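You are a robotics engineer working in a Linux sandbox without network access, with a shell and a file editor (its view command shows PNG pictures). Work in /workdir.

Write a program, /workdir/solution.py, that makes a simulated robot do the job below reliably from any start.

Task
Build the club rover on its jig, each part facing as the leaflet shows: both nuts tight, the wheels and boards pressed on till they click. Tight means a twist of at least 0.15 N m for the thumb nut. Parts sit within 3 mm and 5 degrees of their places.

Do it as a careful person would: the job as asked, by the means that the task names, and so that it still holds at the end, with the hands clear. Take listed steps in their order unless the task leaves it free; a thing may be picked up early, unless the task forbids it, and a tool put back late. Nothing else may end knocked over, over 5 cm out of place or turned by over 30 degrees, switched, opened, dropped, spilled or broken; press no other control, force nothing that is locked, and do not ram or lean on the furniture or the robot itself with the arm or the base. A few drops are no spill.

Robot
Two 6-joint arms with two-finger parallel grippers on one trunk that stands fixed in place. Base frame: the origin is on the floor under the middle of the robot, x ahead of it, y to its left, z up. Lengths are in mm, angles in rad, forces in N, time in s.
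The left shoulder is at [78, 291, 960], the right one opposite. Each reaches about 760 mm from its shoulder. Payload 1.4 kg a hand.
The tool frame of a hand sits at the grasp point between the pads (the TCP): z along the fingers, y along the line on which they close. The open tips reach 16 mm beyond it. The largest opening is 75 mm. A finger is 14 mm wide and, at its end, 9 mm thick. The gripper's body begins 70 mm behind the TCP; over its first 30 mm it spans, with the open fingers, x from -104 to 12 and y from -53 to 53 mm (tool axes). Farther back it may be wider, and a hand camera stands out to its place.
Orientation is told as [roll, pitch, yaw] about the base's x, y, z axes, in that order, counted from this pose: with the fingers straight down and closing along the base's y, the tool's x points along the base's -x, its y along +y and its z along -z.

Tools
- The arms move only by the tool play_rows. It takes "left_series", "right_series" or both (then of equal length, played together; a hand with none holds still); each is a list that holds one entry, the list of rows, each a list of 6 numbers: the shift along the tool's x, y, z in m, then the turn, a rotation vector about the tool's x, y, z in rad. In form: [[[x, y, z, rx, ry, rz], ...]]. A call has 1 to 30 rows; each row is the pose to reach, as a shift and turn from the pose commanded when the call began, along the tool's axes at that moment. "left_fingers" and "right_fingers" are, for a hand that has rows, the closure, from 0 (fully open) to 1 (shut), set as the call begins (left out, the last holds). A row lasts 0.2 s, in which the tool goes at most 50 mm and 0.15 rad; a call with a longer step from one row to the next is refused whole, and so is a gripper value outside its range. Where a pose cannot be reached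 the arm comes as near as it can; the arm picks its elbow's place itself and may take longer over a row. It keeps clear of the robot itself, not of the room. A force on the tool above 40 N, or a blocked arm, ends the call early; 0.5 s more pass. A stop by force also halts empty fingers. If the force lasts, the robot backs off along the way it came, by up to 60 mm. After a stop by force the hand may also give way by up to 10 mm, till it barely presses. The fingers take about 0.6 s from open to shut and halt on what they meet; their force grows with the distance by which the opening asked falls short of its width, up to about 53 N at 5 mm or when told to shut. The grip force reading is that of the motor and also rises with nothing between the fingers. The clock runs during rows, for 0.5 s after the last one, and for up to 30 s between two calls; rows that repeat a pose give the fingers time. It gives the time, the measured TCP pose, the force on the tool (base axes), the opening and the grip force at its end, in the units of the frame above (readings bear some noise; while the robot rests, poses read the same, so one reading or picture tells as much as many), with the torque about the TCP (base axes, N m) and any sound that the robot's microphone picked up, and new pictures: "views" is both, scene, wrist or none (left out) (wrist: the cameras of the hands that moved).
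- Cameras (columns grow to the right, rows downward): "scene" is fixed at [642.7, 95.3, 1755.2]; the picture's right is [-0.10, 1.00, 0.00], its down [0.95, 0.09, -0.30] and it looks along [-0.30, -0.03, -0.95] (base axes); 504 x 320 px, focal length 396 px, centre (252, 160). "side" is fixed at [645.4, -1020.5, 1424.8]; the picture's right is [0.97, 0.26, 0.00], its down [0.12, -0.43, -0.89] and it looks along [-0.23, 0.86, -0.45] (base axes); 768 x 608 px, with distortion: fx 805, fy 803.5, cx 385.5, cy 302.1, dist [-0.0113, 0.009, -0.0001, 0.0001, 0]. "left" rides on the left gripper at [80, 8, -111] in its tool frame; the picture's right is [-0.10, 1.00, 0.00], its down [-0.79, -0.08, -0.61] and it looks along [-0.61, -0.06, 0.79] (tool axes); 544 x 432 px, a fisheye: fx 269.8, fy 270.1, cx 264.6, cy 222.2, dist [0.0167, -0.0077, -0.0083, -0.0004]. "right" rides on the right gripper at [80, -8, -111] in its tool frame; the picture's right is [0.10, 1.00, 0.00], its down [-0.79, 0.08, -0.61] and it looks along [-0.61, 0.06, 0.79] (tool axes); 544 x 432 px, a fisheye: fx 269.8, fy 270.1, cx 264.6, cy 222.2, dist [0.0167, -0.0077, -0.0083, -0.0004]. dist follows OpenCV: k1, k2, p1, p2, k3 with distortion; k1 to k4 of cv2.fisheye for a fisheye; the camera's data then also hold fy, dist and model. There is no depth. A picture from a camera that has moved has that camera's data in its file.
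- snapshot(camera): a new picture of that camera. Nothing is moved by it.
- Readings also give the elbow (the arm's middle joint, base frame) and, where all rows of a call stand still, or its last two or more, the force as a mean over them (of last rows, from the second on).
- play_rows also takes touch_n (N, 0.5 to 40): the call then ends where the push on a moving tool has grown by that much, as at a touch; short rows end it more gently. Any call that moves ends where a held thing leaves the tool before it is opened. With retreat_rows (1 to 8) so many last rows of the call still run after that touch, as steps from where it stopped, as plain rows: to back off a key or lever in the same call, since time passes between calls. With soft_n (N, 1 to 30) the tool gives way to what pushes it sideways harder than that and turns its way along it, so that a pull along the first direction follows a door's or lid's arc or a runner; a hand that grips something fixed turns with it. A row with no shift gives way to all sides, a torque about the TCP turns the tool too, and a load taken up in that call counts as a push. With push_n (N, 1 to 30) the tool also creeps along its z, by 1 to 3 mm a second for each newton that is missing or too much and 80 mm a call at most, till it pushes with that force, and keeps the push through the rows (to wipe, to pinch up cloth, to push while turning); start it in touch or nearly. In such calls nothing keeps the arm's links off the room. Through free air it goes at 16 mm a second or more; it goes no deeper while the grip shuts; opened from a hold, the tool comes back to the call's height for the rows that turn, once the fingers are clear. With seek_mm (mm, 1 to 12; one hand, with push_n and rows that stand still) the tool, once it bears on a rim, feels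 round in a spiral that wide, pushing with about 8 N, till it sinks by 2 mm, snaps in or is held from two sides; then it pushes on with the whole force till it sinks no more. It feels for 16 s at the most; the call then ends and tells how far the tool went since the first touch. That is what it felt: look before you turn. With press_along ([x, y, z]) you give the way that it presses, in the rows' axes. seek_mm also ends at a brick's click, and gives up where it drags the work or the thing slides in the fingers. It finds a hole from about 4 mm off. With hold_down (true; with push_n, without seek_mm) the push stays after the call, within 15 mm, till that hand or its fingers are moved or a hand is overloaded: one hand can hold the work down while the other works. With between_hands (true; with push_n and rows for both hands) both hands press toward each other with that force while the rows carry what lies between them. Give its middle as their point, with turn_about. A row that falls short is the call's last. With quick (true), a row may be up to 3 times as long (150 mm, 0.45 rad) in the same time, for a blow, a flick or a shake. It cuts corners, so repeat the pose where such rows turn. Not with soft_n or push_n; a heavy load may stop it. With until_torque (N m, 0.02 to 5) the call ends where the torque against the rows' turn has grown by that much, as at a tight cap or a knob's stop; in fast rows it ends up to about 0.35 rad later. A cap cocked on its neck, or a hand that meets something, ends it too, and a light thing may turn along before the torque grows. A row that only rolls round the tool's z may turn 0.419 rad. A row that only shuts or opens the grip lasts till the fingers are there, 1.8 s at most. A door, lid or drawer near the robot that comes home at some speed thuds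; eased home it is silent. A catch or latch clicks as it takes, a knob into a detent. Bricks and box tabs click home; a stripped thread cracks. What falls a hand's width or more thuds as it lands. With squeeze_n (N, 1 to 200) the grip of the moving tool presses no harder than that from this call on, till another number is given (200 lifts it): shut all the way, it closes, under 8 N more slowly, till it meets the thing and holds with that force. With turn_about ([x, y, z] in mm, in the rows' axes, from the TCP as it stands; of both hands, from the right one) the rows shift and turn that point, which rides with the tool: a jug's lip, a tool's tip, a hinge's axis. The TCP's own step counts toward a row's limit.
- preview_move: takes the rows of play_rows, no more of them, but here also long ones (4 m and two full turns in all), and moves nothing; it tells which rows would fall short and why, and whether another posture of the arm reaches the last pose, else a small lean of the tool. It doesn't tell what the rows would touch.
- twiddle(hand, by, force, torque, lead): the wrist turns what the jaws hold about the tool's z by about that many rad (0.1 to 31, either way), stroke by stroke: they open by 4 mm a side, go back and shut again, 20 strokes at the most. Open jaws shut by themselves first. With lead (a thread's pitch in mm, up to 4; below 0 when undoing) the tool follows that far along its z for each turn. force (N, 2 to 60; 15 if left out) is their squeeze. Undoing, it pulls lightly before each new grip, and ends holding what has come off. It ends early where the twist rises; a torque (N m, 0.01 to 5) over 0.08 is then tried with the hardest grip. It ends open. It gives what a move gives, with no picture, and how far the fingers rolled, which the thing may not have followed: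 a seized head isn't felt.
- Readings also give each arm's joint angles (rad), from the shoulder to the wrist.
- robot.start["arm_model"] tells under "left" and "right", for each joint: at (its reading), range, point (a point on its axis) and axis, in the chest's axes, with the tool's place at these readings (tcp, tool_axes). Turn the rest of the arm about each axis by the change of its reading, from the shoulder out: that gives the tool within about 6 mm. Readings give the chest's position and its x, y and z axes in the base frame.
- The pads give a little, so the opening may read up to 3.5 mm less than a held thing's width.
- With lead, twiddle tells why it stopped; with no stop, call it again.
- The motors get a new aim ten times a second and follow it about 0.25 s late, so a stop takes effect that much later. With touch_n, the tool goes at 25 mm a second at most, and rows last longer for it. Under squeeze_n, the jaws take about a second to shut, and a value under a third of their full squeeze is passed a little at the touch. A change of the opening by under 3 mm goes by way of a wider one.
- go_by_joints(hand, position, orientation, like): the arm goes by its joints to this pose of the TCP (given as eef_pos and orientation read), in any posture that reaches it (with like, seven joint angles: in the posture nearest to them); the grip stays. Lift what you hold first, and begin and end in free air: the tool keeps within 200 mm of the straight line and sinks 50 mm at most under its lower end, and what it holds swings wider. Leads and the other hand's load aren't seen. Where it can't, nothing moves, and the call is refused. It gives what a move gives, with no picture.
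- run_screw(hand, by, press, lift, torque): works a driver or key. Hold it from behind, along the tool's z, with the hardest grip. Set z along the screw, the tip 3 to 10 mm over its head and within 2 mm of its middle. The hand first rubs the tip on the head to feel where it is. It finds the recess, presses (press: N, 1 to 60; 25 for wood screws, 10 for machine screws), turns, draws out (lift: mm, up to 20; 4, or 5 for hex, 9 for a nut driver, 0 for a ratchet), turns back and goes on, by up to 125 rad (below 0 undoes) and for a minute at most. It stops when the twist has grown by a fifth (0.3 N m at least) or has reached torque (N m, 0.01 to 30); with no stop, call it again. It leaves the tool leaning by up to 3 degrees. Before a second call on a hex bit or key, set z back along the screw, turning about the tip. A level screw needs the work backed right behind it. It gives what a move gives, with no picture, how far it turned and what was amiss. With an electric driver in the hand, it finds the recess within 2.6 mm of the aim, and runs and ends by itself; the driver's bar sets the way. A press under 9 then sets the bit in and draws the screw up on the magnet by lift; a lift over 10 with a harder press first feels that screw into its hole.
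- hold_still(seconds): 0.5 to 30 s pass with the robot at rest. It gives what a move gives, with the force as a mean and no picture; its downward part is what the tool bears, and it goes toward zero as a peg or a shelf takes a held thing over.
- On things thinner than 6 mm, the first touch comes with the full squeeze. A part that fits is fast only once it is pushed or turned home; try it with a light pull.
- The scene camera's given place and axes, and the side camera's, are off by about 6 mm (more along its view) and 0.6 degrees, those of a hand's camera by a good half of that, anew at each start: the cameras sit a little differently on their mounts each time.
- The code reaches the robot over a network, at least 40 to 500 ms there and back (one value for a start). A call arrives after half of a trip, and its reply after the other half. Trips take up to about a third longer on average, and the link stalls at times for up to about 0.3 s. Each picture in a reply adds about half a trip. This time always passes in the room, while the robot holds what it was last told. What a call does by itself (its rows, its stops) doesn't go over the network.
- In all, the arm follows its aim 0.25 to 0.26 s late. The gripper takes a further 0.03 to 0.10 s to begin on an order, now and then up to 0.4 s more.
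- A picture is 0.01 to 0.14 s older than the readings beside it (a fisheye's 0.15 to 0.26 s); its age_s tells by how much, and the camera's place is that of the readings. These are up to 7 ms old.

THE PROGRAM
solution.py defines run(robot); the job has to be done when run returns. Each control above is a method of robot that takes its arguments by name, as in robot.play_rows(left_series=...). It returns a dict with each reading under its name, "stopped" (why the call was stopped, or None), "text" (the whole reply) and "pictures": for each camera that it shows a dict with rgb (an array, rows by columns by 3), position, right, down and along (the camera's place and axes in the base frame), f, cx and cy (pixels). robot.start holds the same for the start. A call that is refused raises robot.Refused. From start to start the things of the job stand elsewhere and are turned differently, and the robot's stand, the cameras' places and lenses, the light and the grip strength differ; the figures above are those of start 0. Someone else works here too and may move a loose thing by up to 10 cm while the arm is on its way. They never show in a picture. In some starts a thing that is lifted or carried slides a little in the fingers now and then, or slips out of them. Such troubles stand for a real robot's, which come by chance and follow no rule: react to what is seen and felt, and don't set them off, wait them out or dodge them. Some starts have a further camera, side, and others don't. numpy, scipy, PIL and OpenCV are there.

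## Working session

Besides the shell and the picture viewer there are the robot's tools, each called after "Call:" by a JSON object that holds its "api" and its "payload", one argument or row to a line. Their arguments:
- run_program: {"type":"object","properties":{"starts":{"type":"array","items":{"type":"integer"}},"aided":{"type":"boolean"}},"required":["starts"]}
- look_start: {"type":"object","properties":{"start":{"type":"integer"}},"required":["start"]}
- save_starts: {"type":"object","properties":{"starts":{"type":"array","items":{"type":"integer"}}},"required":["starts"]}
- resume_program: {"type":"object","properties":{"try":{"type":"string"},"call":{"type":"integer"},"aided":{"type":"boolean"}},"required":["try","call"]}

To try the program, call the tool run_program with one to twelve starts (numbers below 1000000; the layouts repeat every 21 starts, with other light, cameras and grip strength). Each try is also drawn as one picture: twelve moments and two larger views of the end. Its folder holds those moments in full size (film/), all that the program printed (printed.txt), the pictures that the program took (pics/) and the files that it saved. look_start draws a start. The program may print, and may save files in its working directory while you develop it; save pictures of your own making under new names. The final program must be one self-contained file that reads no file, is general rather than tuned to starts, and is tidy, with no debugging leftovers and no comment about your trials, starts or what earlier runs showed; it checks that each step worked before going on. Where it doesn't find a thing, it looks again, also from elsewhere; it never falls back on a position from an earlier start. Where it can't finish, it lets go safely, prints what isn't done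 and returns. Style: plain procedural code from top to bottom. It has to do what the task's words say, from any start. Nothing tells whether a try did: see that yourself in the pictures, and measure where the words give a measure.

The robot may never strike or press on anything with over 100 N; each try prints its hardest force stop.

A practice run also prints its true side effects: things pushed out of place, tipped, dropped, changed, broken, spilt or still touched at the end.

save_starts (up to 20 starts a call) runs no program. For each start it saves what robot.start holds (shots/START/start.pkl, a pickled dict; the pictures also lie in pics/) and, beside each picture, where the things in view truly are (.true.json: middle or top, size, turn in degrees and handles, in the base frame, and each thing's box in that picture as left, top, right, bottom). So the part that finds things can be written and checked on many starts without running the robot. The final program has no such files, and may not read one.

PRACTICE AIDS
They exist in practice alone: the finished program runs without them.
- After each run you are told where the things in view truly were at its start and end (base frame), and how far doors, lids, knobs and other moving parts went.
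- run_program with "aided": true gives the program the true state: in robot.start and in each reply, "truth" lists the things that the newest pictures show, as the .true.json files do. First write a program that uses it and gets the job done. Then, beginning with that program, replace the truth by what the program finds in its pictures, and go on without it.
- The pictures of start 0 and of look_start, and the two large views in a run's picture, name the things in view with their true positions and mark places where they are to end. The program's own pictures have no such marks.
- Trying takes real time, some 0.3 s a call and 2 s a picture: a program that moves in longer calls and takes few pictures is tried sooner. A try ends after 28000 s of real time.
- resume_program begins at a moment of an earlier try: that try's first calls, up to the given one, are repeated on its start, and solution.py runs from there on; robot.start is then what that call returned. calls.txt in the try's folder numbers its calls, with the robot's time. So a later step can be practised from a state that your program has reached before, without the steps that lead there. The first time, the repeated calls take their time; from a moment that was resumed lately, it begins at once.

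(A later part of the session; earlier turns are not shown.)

```bash
cd /workdir/dev/src; cat d_track.py e_calib.py g_clear.py
```

```text
# ---------------------------------------------------------------- fitting a model's edges to pictures

def outline(view, shape, pose, others):
    """The visible edge points with different paints on their sides: indices, pixels, normals and those paints."""
    local = inverse(view.pose) @ pose
    points = carry(local, shape.points)
    pixels, depth = project(view, points), norm(points)
    along = project(view, points + 0.2 * shape.along @ local[:3, :3].T) - pixels
    index = np.flatnonzero(in_picture(view, pixels) & (points[:, 2] > 10) & (norm(along) * depth > 0.05 * view.focal[0]))
    pixels, normals = pixels[index], unit(along[index, ::-1] * (-1, 1))
    met = cast([(shape, pose)] + others, view.pose, rays(view, np.r_[pixels - 0.4 * normals, pixels + 0.4 * normals]))
    reach, paint, thing, piece = [values.reshape(2, -1) for values in met]
    seen = ((thing == 0) & (piece == shape.owner[index])).any(0) & (paint[0] != paint[1])
    seen &= reach.min(0) > depth[index] * (1 - 3 / view.focal[0])
    return index[seen], pixels[seen], normals[seen], paint[:, seen]


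def edge_candidates(view, shape, pose, others, reach):
    """For each outline point, the three best edges of the picture within `reach` pixels across it."""
    index, pixels, normals, paint = outline(view, shape, pose, others + view.near)
    if not len(index):
        return index, pixels, normals, np.zeros((0, 3)), np.zeros((0, 3))
    steps = np.arange(-reach - 2, reach + 2.01, 0.5)
    across, along = pixels[:, None] + steps[:, None] * normals[:, None], normals[:, None, ::-1] * (1, -1)
    colour = sum(sample(view.image, across + side * along) for side in (-1, 0, 1)) / 3
    slope, tones = norm(colour[:, 2:] - colour[:, :-2])[:, 2:-2], tone(colour)
    first, second = paint[:, :, None]
    change = tones[:, 6:] - tones[:, :-6]
    agrees = np.where((first < 0) | (second < 0), 0.7, (unit(change) * unit(TONES[second] - TONES[first])).sum(-1))
    power = np.clip(agrees, 0, 1) * np.minimum(norm(change) / 1.5, 1)
    power *= np.sqrt(likeness(tones[:, :-6], first) * likeness(tones[:, 6:], second))
    before, here, after = slope[:, :-2], slope[:, 1:-1], slope[:, 2:]
    power = power[:, 1:-1] * ((here > before) & (here >= after) & (here > 2.5))
    offset = steps[4:-4] + 0.25 * (before - after) / np.minimum(before + after - 2 * here, -1e-6)
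    best = np.argsort(-power, 1)[:, :3]
    return index, pixels, normals, np.take_along_axis(offset, best, 1), np.take_along_axis(power, best, 1)


def pull_of_edges(at, offsets, power, sigma):
    """How far each outline point should move, and how sure that is."""
    weight = power * np.exp(-0.5 * np.minimum(((offsets - at[:, None]) / sigma) ** 2, 50))
    total = weight.sum(1)
    return (weight * (offsets - at[:, None])).sum(1) / (total + 1e-9), total / (total + 0.15)


def fit_edges(shape, pose, views, others, spread, reaches, pivot=EYE, prior=None):
    """Refines a pose. `spread` is the doubt about the prior, as a step of the frame `pivot` of the model.

    Gives the pose, the share of the outline that was found, its number of points and the pose's information.
    """
    prior = pose if prior is None else prior
    belief = np.linalg.inv(spread if np.ndim(spread) == 2 else np.diag(np.square(spread, dtype=float)))
    sizes = np.array([0.1, 0.1, 0.1, 0.001, 0.001, 0.001])
    nudges = np.array([EYE] + [pivot @ from_step(step) @ inverse(pivot) for step in np.diag(sizes)])
    for reach in reaches:
        found = [edge_candidates(view, shape, pose, others, reach) for view in views]
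        for sigma in np.geomspace(max(0.6 * reach, 0.8), max(0.12 * reach, 0.6), 6):
            information, pull = belief.copy(), -belief @ to_step(inverse(prior @ pivot) @ pose @ pivot)
            sure = count = 0
            for view, (index, pixels, normals, offsets, power) in zip(views, found):
                moved = project(view, carry(inverse(view.pose) @ pose @ nudges, shape.points[index]))
                at = ((moved - pixels) * normals).sum(-1)
                slopes = (at[1:] - at[0]) / sizes[:, None]
                wanted, weight = pull_of_edges(at[0], offsets, power, sigma)
                sure, count = sure + weight.sum(), count + len(weight)
                weighted = slopes * weight / (1.5 * sigma) ** 2
                information += weighted @ slopes.T
                pull += weighted @ wanted
            pose = pose @ pivot @ from_step(np.linalg.solve(information, pull)) @ inverse(pivot)
    return Record(pose=pose, score=sure / max(count, 1), count=count, information=information)


# ---------------------------------------------------------------- where the hands truly are
#
# The readings miss the true pose by degrees. For each arm a Kalman filter learns the errors from the poses at which
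# its camera sees the bench: stand (6), joint zeros (6), sag (3), camera mount (6) and a local remainder (6).

STAND, ZEROS, SAG, MOUNT, LOCAL = slice(0, 6), slice(6, 12), slice(12, 15), slice(15, 21), slice(21, 27)
LOCAL_DOUBT = np.array([0.8] * 3 + [0.0025] * 3)
FIRST_DOUBT = np.r_[12, 12, 4, 0.01, 0.015, 0.02, [0.035] * 6, [0.015] * 3, [2.5] * 3, [0.006] * 3, LOCAL_DOUBT]
SIGHT_DOUBT = np.array([0.15] * 3 + [0.0006] * 3)


def stand_pose(job, arm, errors):
    foot = shift(ARM_FOOT[arm.hand])
    return inverse(job.jig) @ foot @ from_step(errors[STAND]) @ inverse(foot)


def joint_errors(q, errors):
    upper, fore = np.sin(q[..., 1]), np.sin(q[..., 1] + q[..., 2] - 0.24)
    hand = np.sin(q[..., 1:4].sum(-1))
    sag = np.zeros(q.shape)
    sag[..., 1:4] = np.stack([0.6 * upper + 0.4 * fore, fore + 0.5 * hand, hand], -1) * errors[SAG]
    return errors[ZEROS] + sag


def true_tool(job, arm, q, errors=None):
    """Where the tool is when the joints read q."""
    errors = arm.errors if errors is None else errors
    return stand_pose(job, arm, errors) @ tool_pose(arm.hand, q + joint_errors(q, errors)) @ from_step(errors[LOCAL])


def solve(job, arm, tools):
    """The joint readings at which the tool truly is at these poses, and the room left to the limits."""
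    wanted = inverse(stand_pose(job, arm, arm.errors)) @ tools @ inverse(from_step(arm.errors[LOCAL]))
    true_q, room = joint_angles(arm.hand, wanted)
    q = true_q - joint_errors(true_q - joint_errors(true_q, arm.errors), arm.errors)
    return q, np.minimum(room, joint_angles(arm.hand, tool_pose(arm.hand, q))[1] - (q[..., 2] < 0.3))


def mount_pose(arm, errors=None):
    return arm.mount @ from_step((arm.errors if errors is None else errors)[MOUNT])


def expected_camera(job, arm):
    """The camera's pose by the filter, and how each error would move it."""
    def camera(errors):
        return true_tool(job, arm, arm.q, errors) @ mount_pose(arm, errors)
    sizes = FIRST_DOUBT / 100
    pose = camera(arm.errors)
    return pose, (to_step(inverse(pose) @ np.array([camera(arm.errors + step) for step in np.diag(sizes)])) / sizes[:, None]).T


def learn(arm, slopes, surprise, noise):
    gain = arm.doubt @ slopes.T @ np.linalg.inv(slopes @ arm.doubt @ slopes.T + noise)
    arm.errors = arm.errors + gain @ surprise
    arm.doubt = arm.doubt - gain @ slopes @ arm.doubt


def forget_locally(arm):
    """The local remainder fades as the arm moves on."""
    keep = np.ones(len(FIRST_DOUBT))
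    keep[LOCAL] = 0.9 * np.exp(-norm(arm.q - arm.q_seen) / 0.4)
    arm.errors, arm.q_seen = arm.errors * keep, arm.q
    arm.doubt = arm.doubt * np.outer(keep, keep) + np.diag((1.00002 - keep ** 2) * FIRST_DOUBT ** 2)


def painted_points(view, scene, pitch):
    """Points of the first model of a scene as a grid of pixels sees them, with their paints and pixels."""
    pixels = pixel_grid(view, pitch)
    ways = rays(view, pixels)
    depth, paint, thing, _ = cast(scene + view.near, view.pose, ways)
    seen = thing == 0
    return carry(view.pose, ways[seen] * depth[seen, None]), paint[seen], pixels[seen]


def colour_match(view, points, paint, poses):
    """How well painted points match the picture at each pose of a stack."""
    pixels = project(view, carry(inverse(view.pose) @ poses, points))
    return np.where(in_picture(view, pixels), likeness(tone(sample(view.image, pixels)), paint), 0.4).mean(-1)


def balance_colours(view, scene):
    """Evens out the camera's exposure and cast by the green mat, or by whatever else is known."""
    _, paint, pixels = painted_points(view, scene, 9)
    seen = view.rgb[pixels[:, 1], pixels[:, 0]] + 1.0
    ratio = COLOURS[paint] / seen
    on_mat = (paint == PAINT_INDEX["mat"]) & (seen[:, 1] > 1.1 * seen[:, 0]) & (seen[:, 1] > seen[:, 2])
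    if on_mat.sum() > 30:
        set_gain(view, np.median(ratio[on_mat], 0))
    elif len(ratio) > 30:
        set_gain(view, view.gain * np.median(ratio[:, 1]) / view.gain[1])


def find_jig(picture):
    """The jig's pose in the base frame from the fixed camera overhead, and how well it matches."""
    view = new_view(picture, camera_pose(picture))
    set_gain(view, 125 / view.rgb.mean((0, 1)) ** 0.5 / view.rgb.mean() ** 0.5)
    floor = np.mgrid[-420:421:28, -200:201:20].reshape(2, -1).T
    floor = np.r_[floor, np.mgrid[-50:51:12, -80:81:14].reshape(2, -1).T, np.mgrid[225:300:14, -70:91:20].reshape(2, -1).T]
    ways = np.c_[floor, np.full(len(floor), -5000)]
    depth, paint, _, _ = cast([(SETTING, EYE)], shift(0, 0, MAT + 5000), unit(ways))
    points = unit(ways) * depth[:, None] + (0, 0, MAT + 5000)
    best, spans = np.array([480.0, 30, -np.pi / 2]), np.array([160, 260, 1.3])
    for counts in ((9, 14, 19), (7, 7, 7), (7, 7, 7)):
        tried = best + np.stack(np.meshgrid(*[np.linspace(-1, 1, n) for n in counts]), -1).reshape(-1, 3) * spans
        poses = turn(2, tried[:, 2])
        poses[:, :2, 3] = tried[:, :2]
        chosen = colour_match(view, points, paint, poses).argmax()
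        best, spans, jig = tried[chosen], 2.4 * spans / np.array(counts), poses[chosen]
        balance_colours(view, [(SETTING, jig)])
    found = fit_edges(SETTING, jig, [view], [], (15, 15, 0.01, 1e-5, 1e-5, 0.05), (6, 3, 2))
    return found.pose, found.score


def aim_roughly(view, setting, doubt):
    """Turns a view's camera to where the bench's colours match best."""
    for span in (3 * doubt, 0.8 * doubt):
        points, paint, _ = painted_points(view, [(setting, EYE)], 14)
        if len(points) < 30:
            return
        turns = np.tile(EYE, (7 ** 3, 1, 1))
        turns[:, :3, :3] = Rotation.from_rotvec(np.mgrid[-1:1:7j, -1:1:7j, -1:1:7j].reshape(3, -1).T * span).as_matrix()
        match = colour_match(view, points, paint, view.pose @ inverse(turns) @ inverse(view.pose))
        place_view(view, view.pose @ turns[match.argmax()])
        balance_colours(view, [(setting, EYE)])


def place_view(view, pose):
    """Moves a view's camera, and with it the gripper in front of it."""
    view.near = [(shape, pose @ inverse(view.pose) @ at) for shape, at in view.near]
    view.pose = pose


def known_parts(job, but=None):
    return [(part.kind.shape, part.pose) for part in job.parts if part.pose is not None and part is not but]


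def hand_view(job, arm, picture):
    """Places a hand camera's picture by the bench in it, and lets the arm's filter learn from that."""
    forget_locally(arm)
    expected, slopes = expected_camera(job, arm)
    doubt = slopes @ arm.doubt @ slopes.T
    view = new_view(picture, expected)
    tool = expected @ inverse(mount_pose(arm))
    view.hand, view.near = arm.hand, [(PALM, tool), (model(finger_solids(arm.gap), 20), tool)]
    set_gain(view, arm.gain)
    others = known_parts(job)
    balance_colours(view, [(job.setting, EYE)] + others)
    angle = np.sqrt(np.diag(doubt)[3:].max() + np.diag(doubt)[:3].max() / 250 ** 2)
    if angle > 0.015:
        aim_roughly(view, job.setting, min(angle, 0.05))
    reaches = (10, 5, 2) if angle > 0.008 else (5, 2)
    found = fit_edges(job.setting, EYE, [view], others, 4 * doubt, reaches, expected, view.pose @ inverse(expected))
    view.score = found.score
    view.sure = found.score > 0.25 and found.score * found.count > 40
    if view.sure:
        seen = found.information - np.linalg.inv(4 * doubt) + np.diag([1e-4] * 3 + [1.0] * 3)
        step = to_step(inverse(expected) @ inverse(found.pose) @ view.pose)
        learn(arm, slopes, np.linalg.solve(seen, found.information @ step), 12 * np.linalg.inv(seen) + np.diag(SIGHT_DOUBT ** 2))
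        arm.gain = view.gain
    place_view(view, true_tool(job, arm, arm.q) @ mount_pose(arm))
    return view


def calibrate_mount(arm, views):
    """Learns how the camera sits on the gripper from the open fingers in its pictures."""
    seen = [Record(**{**vars(view), "pose": mount_pose(arm), "near": [(PALM, EYE)]}) for view in views]
    found = fit_edges(model(finger_solids(arm.gap), 1.5), EYE, seen, [], np.diag(FIRST_DOUBT[MOUNT] ** 2), (12, 6, 3, 2), seen[0].pose)
    if found.score > 0.3:
        step = to_step(inverse(seen[0].pose) @ inverse(found.pose) @ seen[0].pose)
        noise = np.linalg.inv(found.information) * len(views) + np.diag(SIGHT_DOUBT ** 2)
        learn(arm, np.eye(len(FIRST_DOUBT))[MOUNT], step, noise)
    return found.score > 0.3


def new_arm(reply, hand):
    read = read_pose(reply, hand)
    q = joint_angles(hand, read)[0]
    return Record(hand=hand, aim=read, lost=True, q=q, q_seen=q, gap=reply[hand + "_finger_gap"], held=None, grip=None, width=0,
                  lead=np.zeros(6), errors=np.zeros(len(FIRST_DOUBT)), doubt=np.diag(FIRST_DOUBT ** 2), gain=np.ones(3),
                  mount=inverse(read) @ camera_pose(reply["pictures"][hand]))


# ---------------------------------------------------------------- keeping clear

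STANDOFF = 35.0
MAP_CORNER, MAP_SIZE = np.array([-700, -620]), (1400, 1100)
ROBOT_PLATE = model([box("grey", (-200, 180), 930, (800, 858))] + [
    rod("grey", 2, ARM_FOOT[hand][:2], (858, 130), (1010, 130), sides=8) for hand in HANDS], 50)
STUD_ROOM = model([rod("steel", 2, (side * STUD[0], STUD[1]), (DECK, 13), (STUD_TOP + 1, 13), sides=8) for side in SIDES], 50)
OBSTACLES = model([box("paper", 500, (184 + 6 * n, 400), (TABLE, TABLE + 12 * n + 6)) for n in range(23)] + [
    box("black", (400, 640), (75, 500), (TABLE, 800)), box("black", (-520, -385), (85, 300), (TABLE, 753))], 50)


def height_map(job, without=()):
    """Heights of all that stands on the bench, a cell a millimetre: with a small margin and with a wider one."""
    things = [(job.setting, EYE), (STUD_ROOM, job.chassis), (OBSTACLES, EYE), (ROBOT_PLATE, inverse(job.jig))]
    things += [(part.kind.shape, part.pose) for part in job.parts if part.pose is not None and not any(part is p for p in without)]
    tops = [carry(pose, solid.corners) for shape, pose in things for solid in shape.solids]
    heights = np.full(MAP_SIZE[::-1], TABLE, np.float32)
    for corners in sorted(tops, key=lambda corners: corners[:, 2].max()):
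        outline_ = cv2.convexHull(np.round(corners[:, :2] - MAP_CORNER).astype(np.int32))
        cv2.fillConvexPoly(heights, outline_, float(max(TABLE, corners[:, 2].max())))
    return [cv2.dilate(heights, np.ones((size, size))) for size in (1, 7, 25)]


def clearance(heights, poses, points):
    """Least height above the map of points that ride on each pose."""
    places = carry(poses.astype(np.float32), points.astype(np.float32))
    cells = np.clip((places[..., :2] - MAP_CORNER + 0.5).astype(np.int32), 0, np.array(MAP_SIZE) - 1)
    return (places[..., 2] - heights[cells[..., 1], cells[..., 0]]).min(-1)


def opening_for(width):
    return min(75.0, width + 14)


def reach_cost(job, arm, tools):
    q, room = solve(job, arm, tools)
    return np.where(room > 0.035, 0.06 / np.maximum(room, 0.01), np.inf)


def grasp_table(job, arm, grasps, poses, maps, slack, lift):
    """The cost of each grasp on a part at each of these poses (infinite: it can't be had), and the tool's poses.

    The fingers need `slack` of room on each side, and the hand must also reach the pose shifted by `lift`.
    """
    tools = poses[:, None] @ grasps.poses
    cost = np.where(tools[..., 2, 2] < -0.45, grasps.costs + 1 + tools[..., 2, 2], np.inf)
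    for change in (lambda t: t, lambda t: shift(lift) @ t, lambda t: t @ shift(0, 0, -STANDOFF)):
        left = np.isfinite(cost)
        cost[left] += reach_cost(job, arm, change(tools[left])) / 3
    for width in np.unique(grasps.widths):
        for points, tight, wide, need in hand_hull(width, slack):
            left = np.isfinite(cost) & (grasps.widths == width)
            if left.any():
                cost[left] += np.where(clearance(maps[tight], tools[left], points) > need, 0, np.inf)
                left &= np.isfinite(cost)
                cost[left] += np.clip(1 - clearance(maps[wide], tools[left], points) / (4 * need), 0, 1) * 0.7
    return cost, tools


@lru_cache(None)
def hand_hull(width, slack):
    """Points on the gripper's body and on its fingers, each with the maps to check them on and the room they need."""
    gap = min(75, width + 2 * slack)
    return (body_points(gap), 1, 2, 3), (np.r_[pad_points(gap), pad_points(width, False)[:30]], 0, 1, 1)


def grasp_costs(job, arm, grasps, poses, maps, slack=5, lift=(0, 0, 25)):
    """For each grasp its least cost on a part at any of these poses, and the part's pose that gives it."""
    cost = grasp_table(job, arm, grasps, poses, maps, slack, lift)[0]
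    return cost.min(0), poses[cost.argmin(0)]
```

```bash
cd /workdir/dev/src; cat h_move.py i_find.py
```

```text
# ---------------------------------------------------------------- moving

ARM_BALLS = 11
STIFFNESS = np.array([80, 80, 80, 10, 10, 10]) * 1000.0
REST = {"left": np.array([0.9, -0.15, 1.45, 1.25, 0, 0]), "right": np.array([-0.9, -0.15, 1.45, 1.25, 0, 0])}


def take_readings(job, reply):
    for line in reply["text"].splitlines():
        if line.startswith("heard"):
            job.heard += line.replace(",", " ").split()[1:]
    for arm in job.arms.values():
        arm.q = joint_angles(arm.hand, read_pose(reply, arm.hand))[0]
        arm.gap = reply[arm.hand + "_finger_gap"]
        if arm.held is not None:
            arm.held.pose = actual(job, arm) @ arm.grip


def actual(job, arm):
    return true_tool(job, arm, arm.q)


def aimed(arm):
    return joint_angles(arm.hand, arm.aim)[0]


def commanded(job, arm):
    return true_tool(job, arm, aimed(arm))


def play(job, arm, path, gap=None, **options):
    """Plays rows of joint angles, and opens or shuts the fingers to `gap` as they begin. Gives the last reply."""
    aims = tool_pose(arm.hand, np.array(path))
    if gap is not None:
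        options[arm.hand + "_fingers"] = float(np.clip(1 - gap / 75, 0, 1))
    for first in range(0, len(aims), 30):
        batch = aims[first:first + 30]
        rows = to_step(inverse(arm.aim) @ batch) * (0.001, 0.001, 0.001, 1, 1, 1)
        reply = job.robot.play_rows(**{arm.hand + "_series": [rows.tolist()]}, **options)
        take_readings(job, reply)
        arm.aim = batch[-1]
        short = [f"{key}: {value}" for key, value in reply.items() if "out of reach" in key]
        if reply["stopped"] or short or "push_n" in options:
            arm.aim, arm.lost = read_pose(reply, arm.hand), True
        if short or (reply["stopped"] and "until_torque" not in options):
            raise Trouble(f"the {arm.hand} arm was stopped: {reply['stopped'] or short[0]}")
    return reply


def regain_aim(job, arm):
    """After a stop the commanded pose is known only roughly: command the present pose anew."""
    if arm.lost:
        aim = tool_pose(arm.hand, np.clip(arm.q, JOINT_LOW + 0.02, JOINT_HIGH - 0.02))
        angles = Rotation.from_matrix(aim[:3, :3] @ FINGERS_DOWN).as_euler("xyz")
        try:
            take_readings(job, job.robot.go_by_joints(hand=arm.hand, position=aim[:3, 3].tolist(), orientation=angles.tolist()))
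            arm.aim, arm.lost = aim, False
        except job.robot.Refused:
            pass


def timed(hand, path, pace):
    """Rows along a finely spaced path of joint angles: `pace` mm a row at most, easing in and out."""
    tools = tool_pose(hand, path)
    far, angle = apart(tools[:-1], tools[1:])
    run = np.r_[0, np.cumsum(np.maximum(far / pace, angle / min(8, pace / 3)) + 1e-9)]
    count = int(run[-1] + 1) + (run[-1] > 1.5)
    steps = np.ones(count)
    steps[[0, -1]] = 0.5
    at = np.cumsum(steps) / steps.sum() * run[-1]
    return np.stack([np.interp(at, run, angles) for angles in path.T], 1)


def between(start, end, count):
    """Poses on the straight way from one to another, both included."""
    step = to_step(inverse(start) @ end)
    poses = np.tile(EYE, (count, 1, 1))
    shares = np.linspace(0, 1, count)[:, None]
    poses[:, :3, :3], poses[:, :3, 3] = Rotation.from_rotvec(shares * step[3:]).as_matrix(), shares * step[:3]
    return start @ poses


def follow(job, arm, tools, pace=20.0, hold=0, gap=None, **options):
    """Commands the tool along true poses."""
    rows = timed(arm.hand, np.r_[[aimed(arm)], joints_for(job, arm, np.array(tools)[1:])], pace)
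    return play(job, arm, np.r_[rows, [rows[-1]] * hold] if hold else rows, gap, **options)


def glide(job, arm, goal, pace=20.0, hold=0, gap=None, **options):
    return follow(job, arm, between(commanded(job, arm), goal, 12), pace, hold, gap, **options)


def stay(job, arm, rows, gap=None, **options):
    return play(job, arm, [aimed(arm)] * rows, gap, **options)


def joints_for(job, arm, tools):
    q, room = solve(job, arm, tools)
    if np.min(room) < 0.002:
        raise Trouble(f"a pose is out of the {arm.hand} arm's reach")
    return q


def creep(job, arm, goal, rows=4, gap=None):
    """Goes slowly to a pose nearby in free air, and learns by how much the command must lead the soft joints."""
    q = joints_for(job, arm, goal)
    play(job, arm, np.linspace(aimed(arm), q + arm.lead, rows + 1)[1:], gap)
    arm.lead = arm.lead + 0.45 * (q - arm.q)


def hover(job, arm, goal, within, tries, spot=EYE):
    """Creeps until a spot on the tool is truly within so many mm of its goal, along each axis."""
    for _ in range(tries):
        creep(job, arm, goal, int(3 + apart(actual(job, arm), goal)[0] / 8))
        if (np.abs((goal @ spot - actual(job, arm) @ spot)[:3, 3]) <= within).all():
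            return True
    return False


def arm_spheres(job, arm, q, as_read=False):
    """Middles (one set for each row of q) and radii of spheres that cover an arm, truly or as its readings have it."""
    errors = arm.errors * (not as_read)
    upper, fore, wrist, flange, tool = link_poses(arm.hand, q + joint_errors(q, errors))
    hand = [(x, y, -75, 36) for x in (-80, -45, -10) for y in (-40, 0, 40)] + [(80, 0, -120, 28), (42, 0, -120, 22), (-44, 0, -125, 52)]
    hand += [(x, side * (arm.gap / 2 + 4), z, r) for side in SIDES for x, z, r in ((0, 9, 8), (-4, -3, 11), (-11, -18, 17), (-26, -36, 28))]
    groups = ((upper, [(0, 0, z, 48) for z in (70, 140, 200, 264)]), (fore, [(x, 0, 58, 46) for x in (50, 115, 180, 245)]),
              (wrist, [(0, 0, 74, 48), (-68, 0, 70, 44), (-45, 0, 30, 36)]), (tool, hand))
    middles = np.concatenate([carry(stand_pose(job, arm, errors) @ link, np.array(balls)[:, :3]) for link, balls in groups], -2)
    return middles, np.concatenate([np.array(balls)[:, 3] for _, balls in groups])


def arms_apart(job, arm, q, other_q, balls=None):
    """Least distance from an arm at each row of q to the other arm, or to that one's first few spheres.

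    The robot guards itself by its readings, so these must stay apart as well as the true arms.
    """
    gaps = []
    for as_read in (False, True):
        mine, radii = arm_spheres(job, arm, np.atleast_2d(q), as_read)
        theirs, their_radii = arm_spheres(job, job.arms[OTHER[arm.hand]], other_q, as_read)
        gaps.append((norm(mine[:, :, None] - theirs[:balls]) - radii[:, None] - their_radii[:balls]).min((1, 2)))
    return np.min(gaps, 0)


def hand_points(arm):
    points = [pad_points(arm.gap)[::4], body_points(arm.gap)]
    return np.concatenate(points + ([carry(arm.grip, arm.held.kind.shape.corners)] if arm.held is not None else []))


def route(job, arm, goal_q):
    """A clear path of joint angles to the goal, or None."""
    other, start_q = job.arms[OTHER[arm.hand]], aimed(arm)
    maps, points = height_map(job, [arm.held, other.held]), hand_points(arm)
    ends = true_tool(job, arm, np.array([start_q, goal_q]))
    near = arms_apart(job, arm, np.array([start_q, goal_q]), other.q).min()
    for rise in (0, 25, 50, 90, 140, None):
        raised, room = solve(job, arm, shift(0, 0, rise or 0) @ ends)
        lifted = np.array([start_q, goal_q]) - np.array([0, 1, 0, 0, 0, 0]) * (140 if rise is None else rise) / 400
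        raised = np.where(room[:, None] > 0.03, raised, lifted)
        tucked = [np.r_[q[0], REST[arm.hand][1:]] for q in raised] if rise is None else []
        stops = [start_q, raised[0]] + tucked + [raised[1], goal_q]
        path = np.concatenate([np.linspace(a, b, int(np.abs(a - b).max() / 0.025) + 2) for a, b in zip(stops, stops[1:])])
        tools = true_tool(job, arm, path)
        from_ends = np.minimum(*[far + 2 * angle for far, angle in (apart(end, tools) for end in ends)])
        clear = np.where(from_ends > 45, clearance(maps[2], tools, points) > 12, clearance(maps[0], tools, points) > np.minimum(
            from_ends / 4, 3) + min(clearance(maps[0], ends, points).min(), 0) - 1)
        if clear.all() and (arms_apart(job, arm, path, other.q) > np.minimum(from_ends / 3 + near - 5, 35)).all():
            return path
    return None


def way_to(job, arm, goal_q):
    """A clear path to these joint angles, or None. The other arm makes way if it must."""
    regain_aim(job, arm)
    other = job.arms[OTHER[arm.hand]]
    path = route(job, arm, goal_q) if arms_apart(job, arm, goal_q, other.q)[0] > 45 or other.held is not None else None
    if path is None and other.held is None and goal_q is not REST[arm.hand] and park(job, other):
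        path = route(job, arm, goal_q)
    return path


def travel(job, arm, goal_q, gap=None):
    path = way_to(job, arm, goal_q)
    if path is None:
        raise Trouble(f"the {arm.hand} arm finds no clear way")
    rows = timed(arm.hand, path, 44)
    play(job, arm, np.r_[rows, rows[-1:]], gap)
    arm.lead = 0.6 * (goal_q - arm.q)


def park(job, arm):
    """Takes an arm out of the way. Tells whether it had to move."""
    away = norm(arm.q - REST[arm.hand]) > 0.1
    if away:
        travel(job, arm, REST[arm.hand])
    return away


def travel_to(job, arm, goal, gap=None):
    travel(job, arm, joints_for(job, arm, goal), gap)


def look(job, arm):
    picture = job.robot.snapshot(camera=arm.hand)["pictures"][arm.hand]
    arm.q = joint_angles(arm.hand, camera_pose(picture) @ inverse(arm.mount))[0]
    if arm.held is not None:
        arm.held.pose = actual(job, arm) @ arm.grip
    view = hand_view(job, arm, picture)
    if arm.held is not None:
        arm.held.pose = actual(job, arm) @ arm.grip
    return view


def look_from(job, arm, q):
    """The picture from these joint angles, or None if the arm can't get there."""
    try:
        travel(job, arm, q)
    except Trouble:
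        return None
    return hands_seen_from(job, look(job, arm))


def viewpoints(job, arm, target, distances):
    """Joint angles at which the hand's camera sees a point from clear air, with the lines of sight."""
    choices = np.arange(0, 360, 15), (-20, -5, 10, 25, 40, 55), distances, (0.1, 0.35, 0.58), (-0.3, 0, 0.3)
    headings, tilts, fars, rises, asides = [values.ravel() for values in np.meshgrid(*choices)]
    tools = turn(2, np.radians(headings)) @ turn(1, -np.radians(tilts)) @ pose_of(FINGERS_DOWN, (0, 0, 0))
    cameras = tools @ mount_pose(arm)
    sights = (cameras @ turn(1, asides) @ turn(0, rises))[:, :3, 2]
    tools[:, :3, 3] = target - sights * fars[:, None] - cameras[:, :3, 3]
    q, room = solve(job, arm, tools)
    on_stand = carry(job.jig @ tools, np.array([(0, 0, 0), (80, 0, -111), (-90, 0, -80)]))[..., 0].min(1) < 205
    good = (room > 0.08) & ~on_stand & (sights[:, 2] < -0.3)
    good[good] = clearance(np.maximum(height_map(job, [arm.held])[2], MAT + 45), tools[good], hand_points(arm)) > 20
    return q[good], sights[good], fars[good]


def force_offset(job, arm, q, point, force):
    """How far the joints' command must lead for the soft joints to press with a force at a point."""
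    tool = true_tool(job, arm, q)
    moved = true_tool(job, arm, q + 1e-4 * np.eye(6)) @ inverse(tool)
    return (carry(moved, point[None])[:, 0] - point) @ force / 1e-4 / STIFFNESS


def start_job(robot):
    job = Record(robot=robot, parts=new_parts(), heard=[], chassis=EYE, setting=SETTING,
                 arms={hand: new_arm(robot.start, hand) for hand in HANDS})
    job.jig, _ = find_jig(robot.start["pictures"]["scene"])
    return job


# ---------------------------------------------------------------- finding the parts

def surroundings(job, part):
    return [(job.setting, EYE)] + known_parts(job, part)


def hands_seen_from(job, view):
    """The view, with the robot's own stand and other gripper among the things that may hide something."""
    other = job.arms[OTHER[view.hand]]
    tool = actual(job, other)
    view.near = view.near[:2] + [(PALM, tool), (model(finger_solids(other.gap), 20), tool), (ROBOT_PLATE, inverse(job.jig))]
    return view


def refit(job, part, pose, views, doubt=(3, 3, 3, 0.08, 0.08, 0.08), reaches=(8, 4, 2)):
    return fit_edges(part.kind.shape, pose, views, surroundings(job, part), doubt, reaches, shift(part.kind.middle))


def laid_flat(job, part, pose):
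    """The resting pose next to this one if the floor under the part is level, else None."""
    kind = part.kind
    corners = carry(pose, kind.shape.corners)
    floors = corners[:, 2] - clearance(height_map(job, [part])[0], pose, kind.shape.corners[:, None])
    low = corners[:, 2] < corners[:, 2].min() + 3
    for rest in kind.rests:
        ups = (rest.pose @ kind.turns)[:, 2, :3]
        up = pose[:3, :3] @ ups[(ups @ pose[2, :3]).argmax()]
        if up[2] > np.cos(np.radians(9)):
            middle = carry(pose, kind.middle)
            flat = shift(middle) @ from_step(np.r_[0, 0, 0, np.cross(up, (0, 0, 1))]) @ shift(-middle) @ pose
            drop = carry(flat, kind.shape.corners)[:, 2].min() - floors[low].max()
            if abs(drop) < 3 and (floors[low] > floors[low].max() - 0.5).mean() > 0.3:
                return shift(0, 0, -drop) @ flat
    return None


def refit_lying(job, part, pose, views, reaches=(6, 3, 2)):
    """Fits a loose part, flat on the floor if it seems to lie so."""
    found = refit(job, part, pose, views, (2, 2, 1, 0.04, 0.04, 0.04), reaches)
    flat = laid_flat(job, part, found.pose)
    if flat is not None:
        pivot = inverse(flat) @ shift(carry(flat, part.kind.middle))
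        lying = fit_edges(part.kind.shape, flat, views, surroundings(job, part), (2, 2, 0.2, 0.001, 0.001, 0.04), (3, 2), pivot)
        if lying.score > 0.88 * found.score:
            return lying
    return found


def refit_held(job, arm, views):
    """Fits the held part, which can hardly move but along the pads. Where it doesn't fit, it may have slid there."""
    def fit(slide):
        grip = from_step(slide) @ arm.grip
        return fit_edges(arm.held.kind.shape, actual(job, arm) @ grip, views, surroundings(job, arm.held),
                         (1.5, 0.6, 1.5, 0.015, 0.06, 0.015), (8, 4, 2), inverse(grip))
    found = fit(np.zeros(6))
    if found.score < 0.4:
        slid = max((fit(np.array([x, 0, z, 0, angle, 0])) for x in (-4, 0, 4) for z in (-1, 4) for angle in (-0.22, 0, 0.22)),
                   key=lambda found: found.score)
        if slid.score > 1.2 * found.score:
            return slid
    return found


def refit_chassis(job, views):
    """The chassis has some play in the jig; the parts that are built in go with it."""
    found = fit_edges(CHASSIS, job.chassis, views, [(BENCH, EYE)] + known_parts(job), (0.7, 0.7, 0.1, 0.001, 0.001, 0.007), (4, 2), shift(0, 0, DECK))
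    if found.score > 0.25:
        for part in job.parts:
            if part.done:
                part.pose = found.pose @ inverse(job.chassis) @ part.pose
        job.chassis = found.pose
        job.setting = model(BENCH.solids + [moved(solid, found.pose) for solid in CHASSIS.solids], 3)
    return found.score
```

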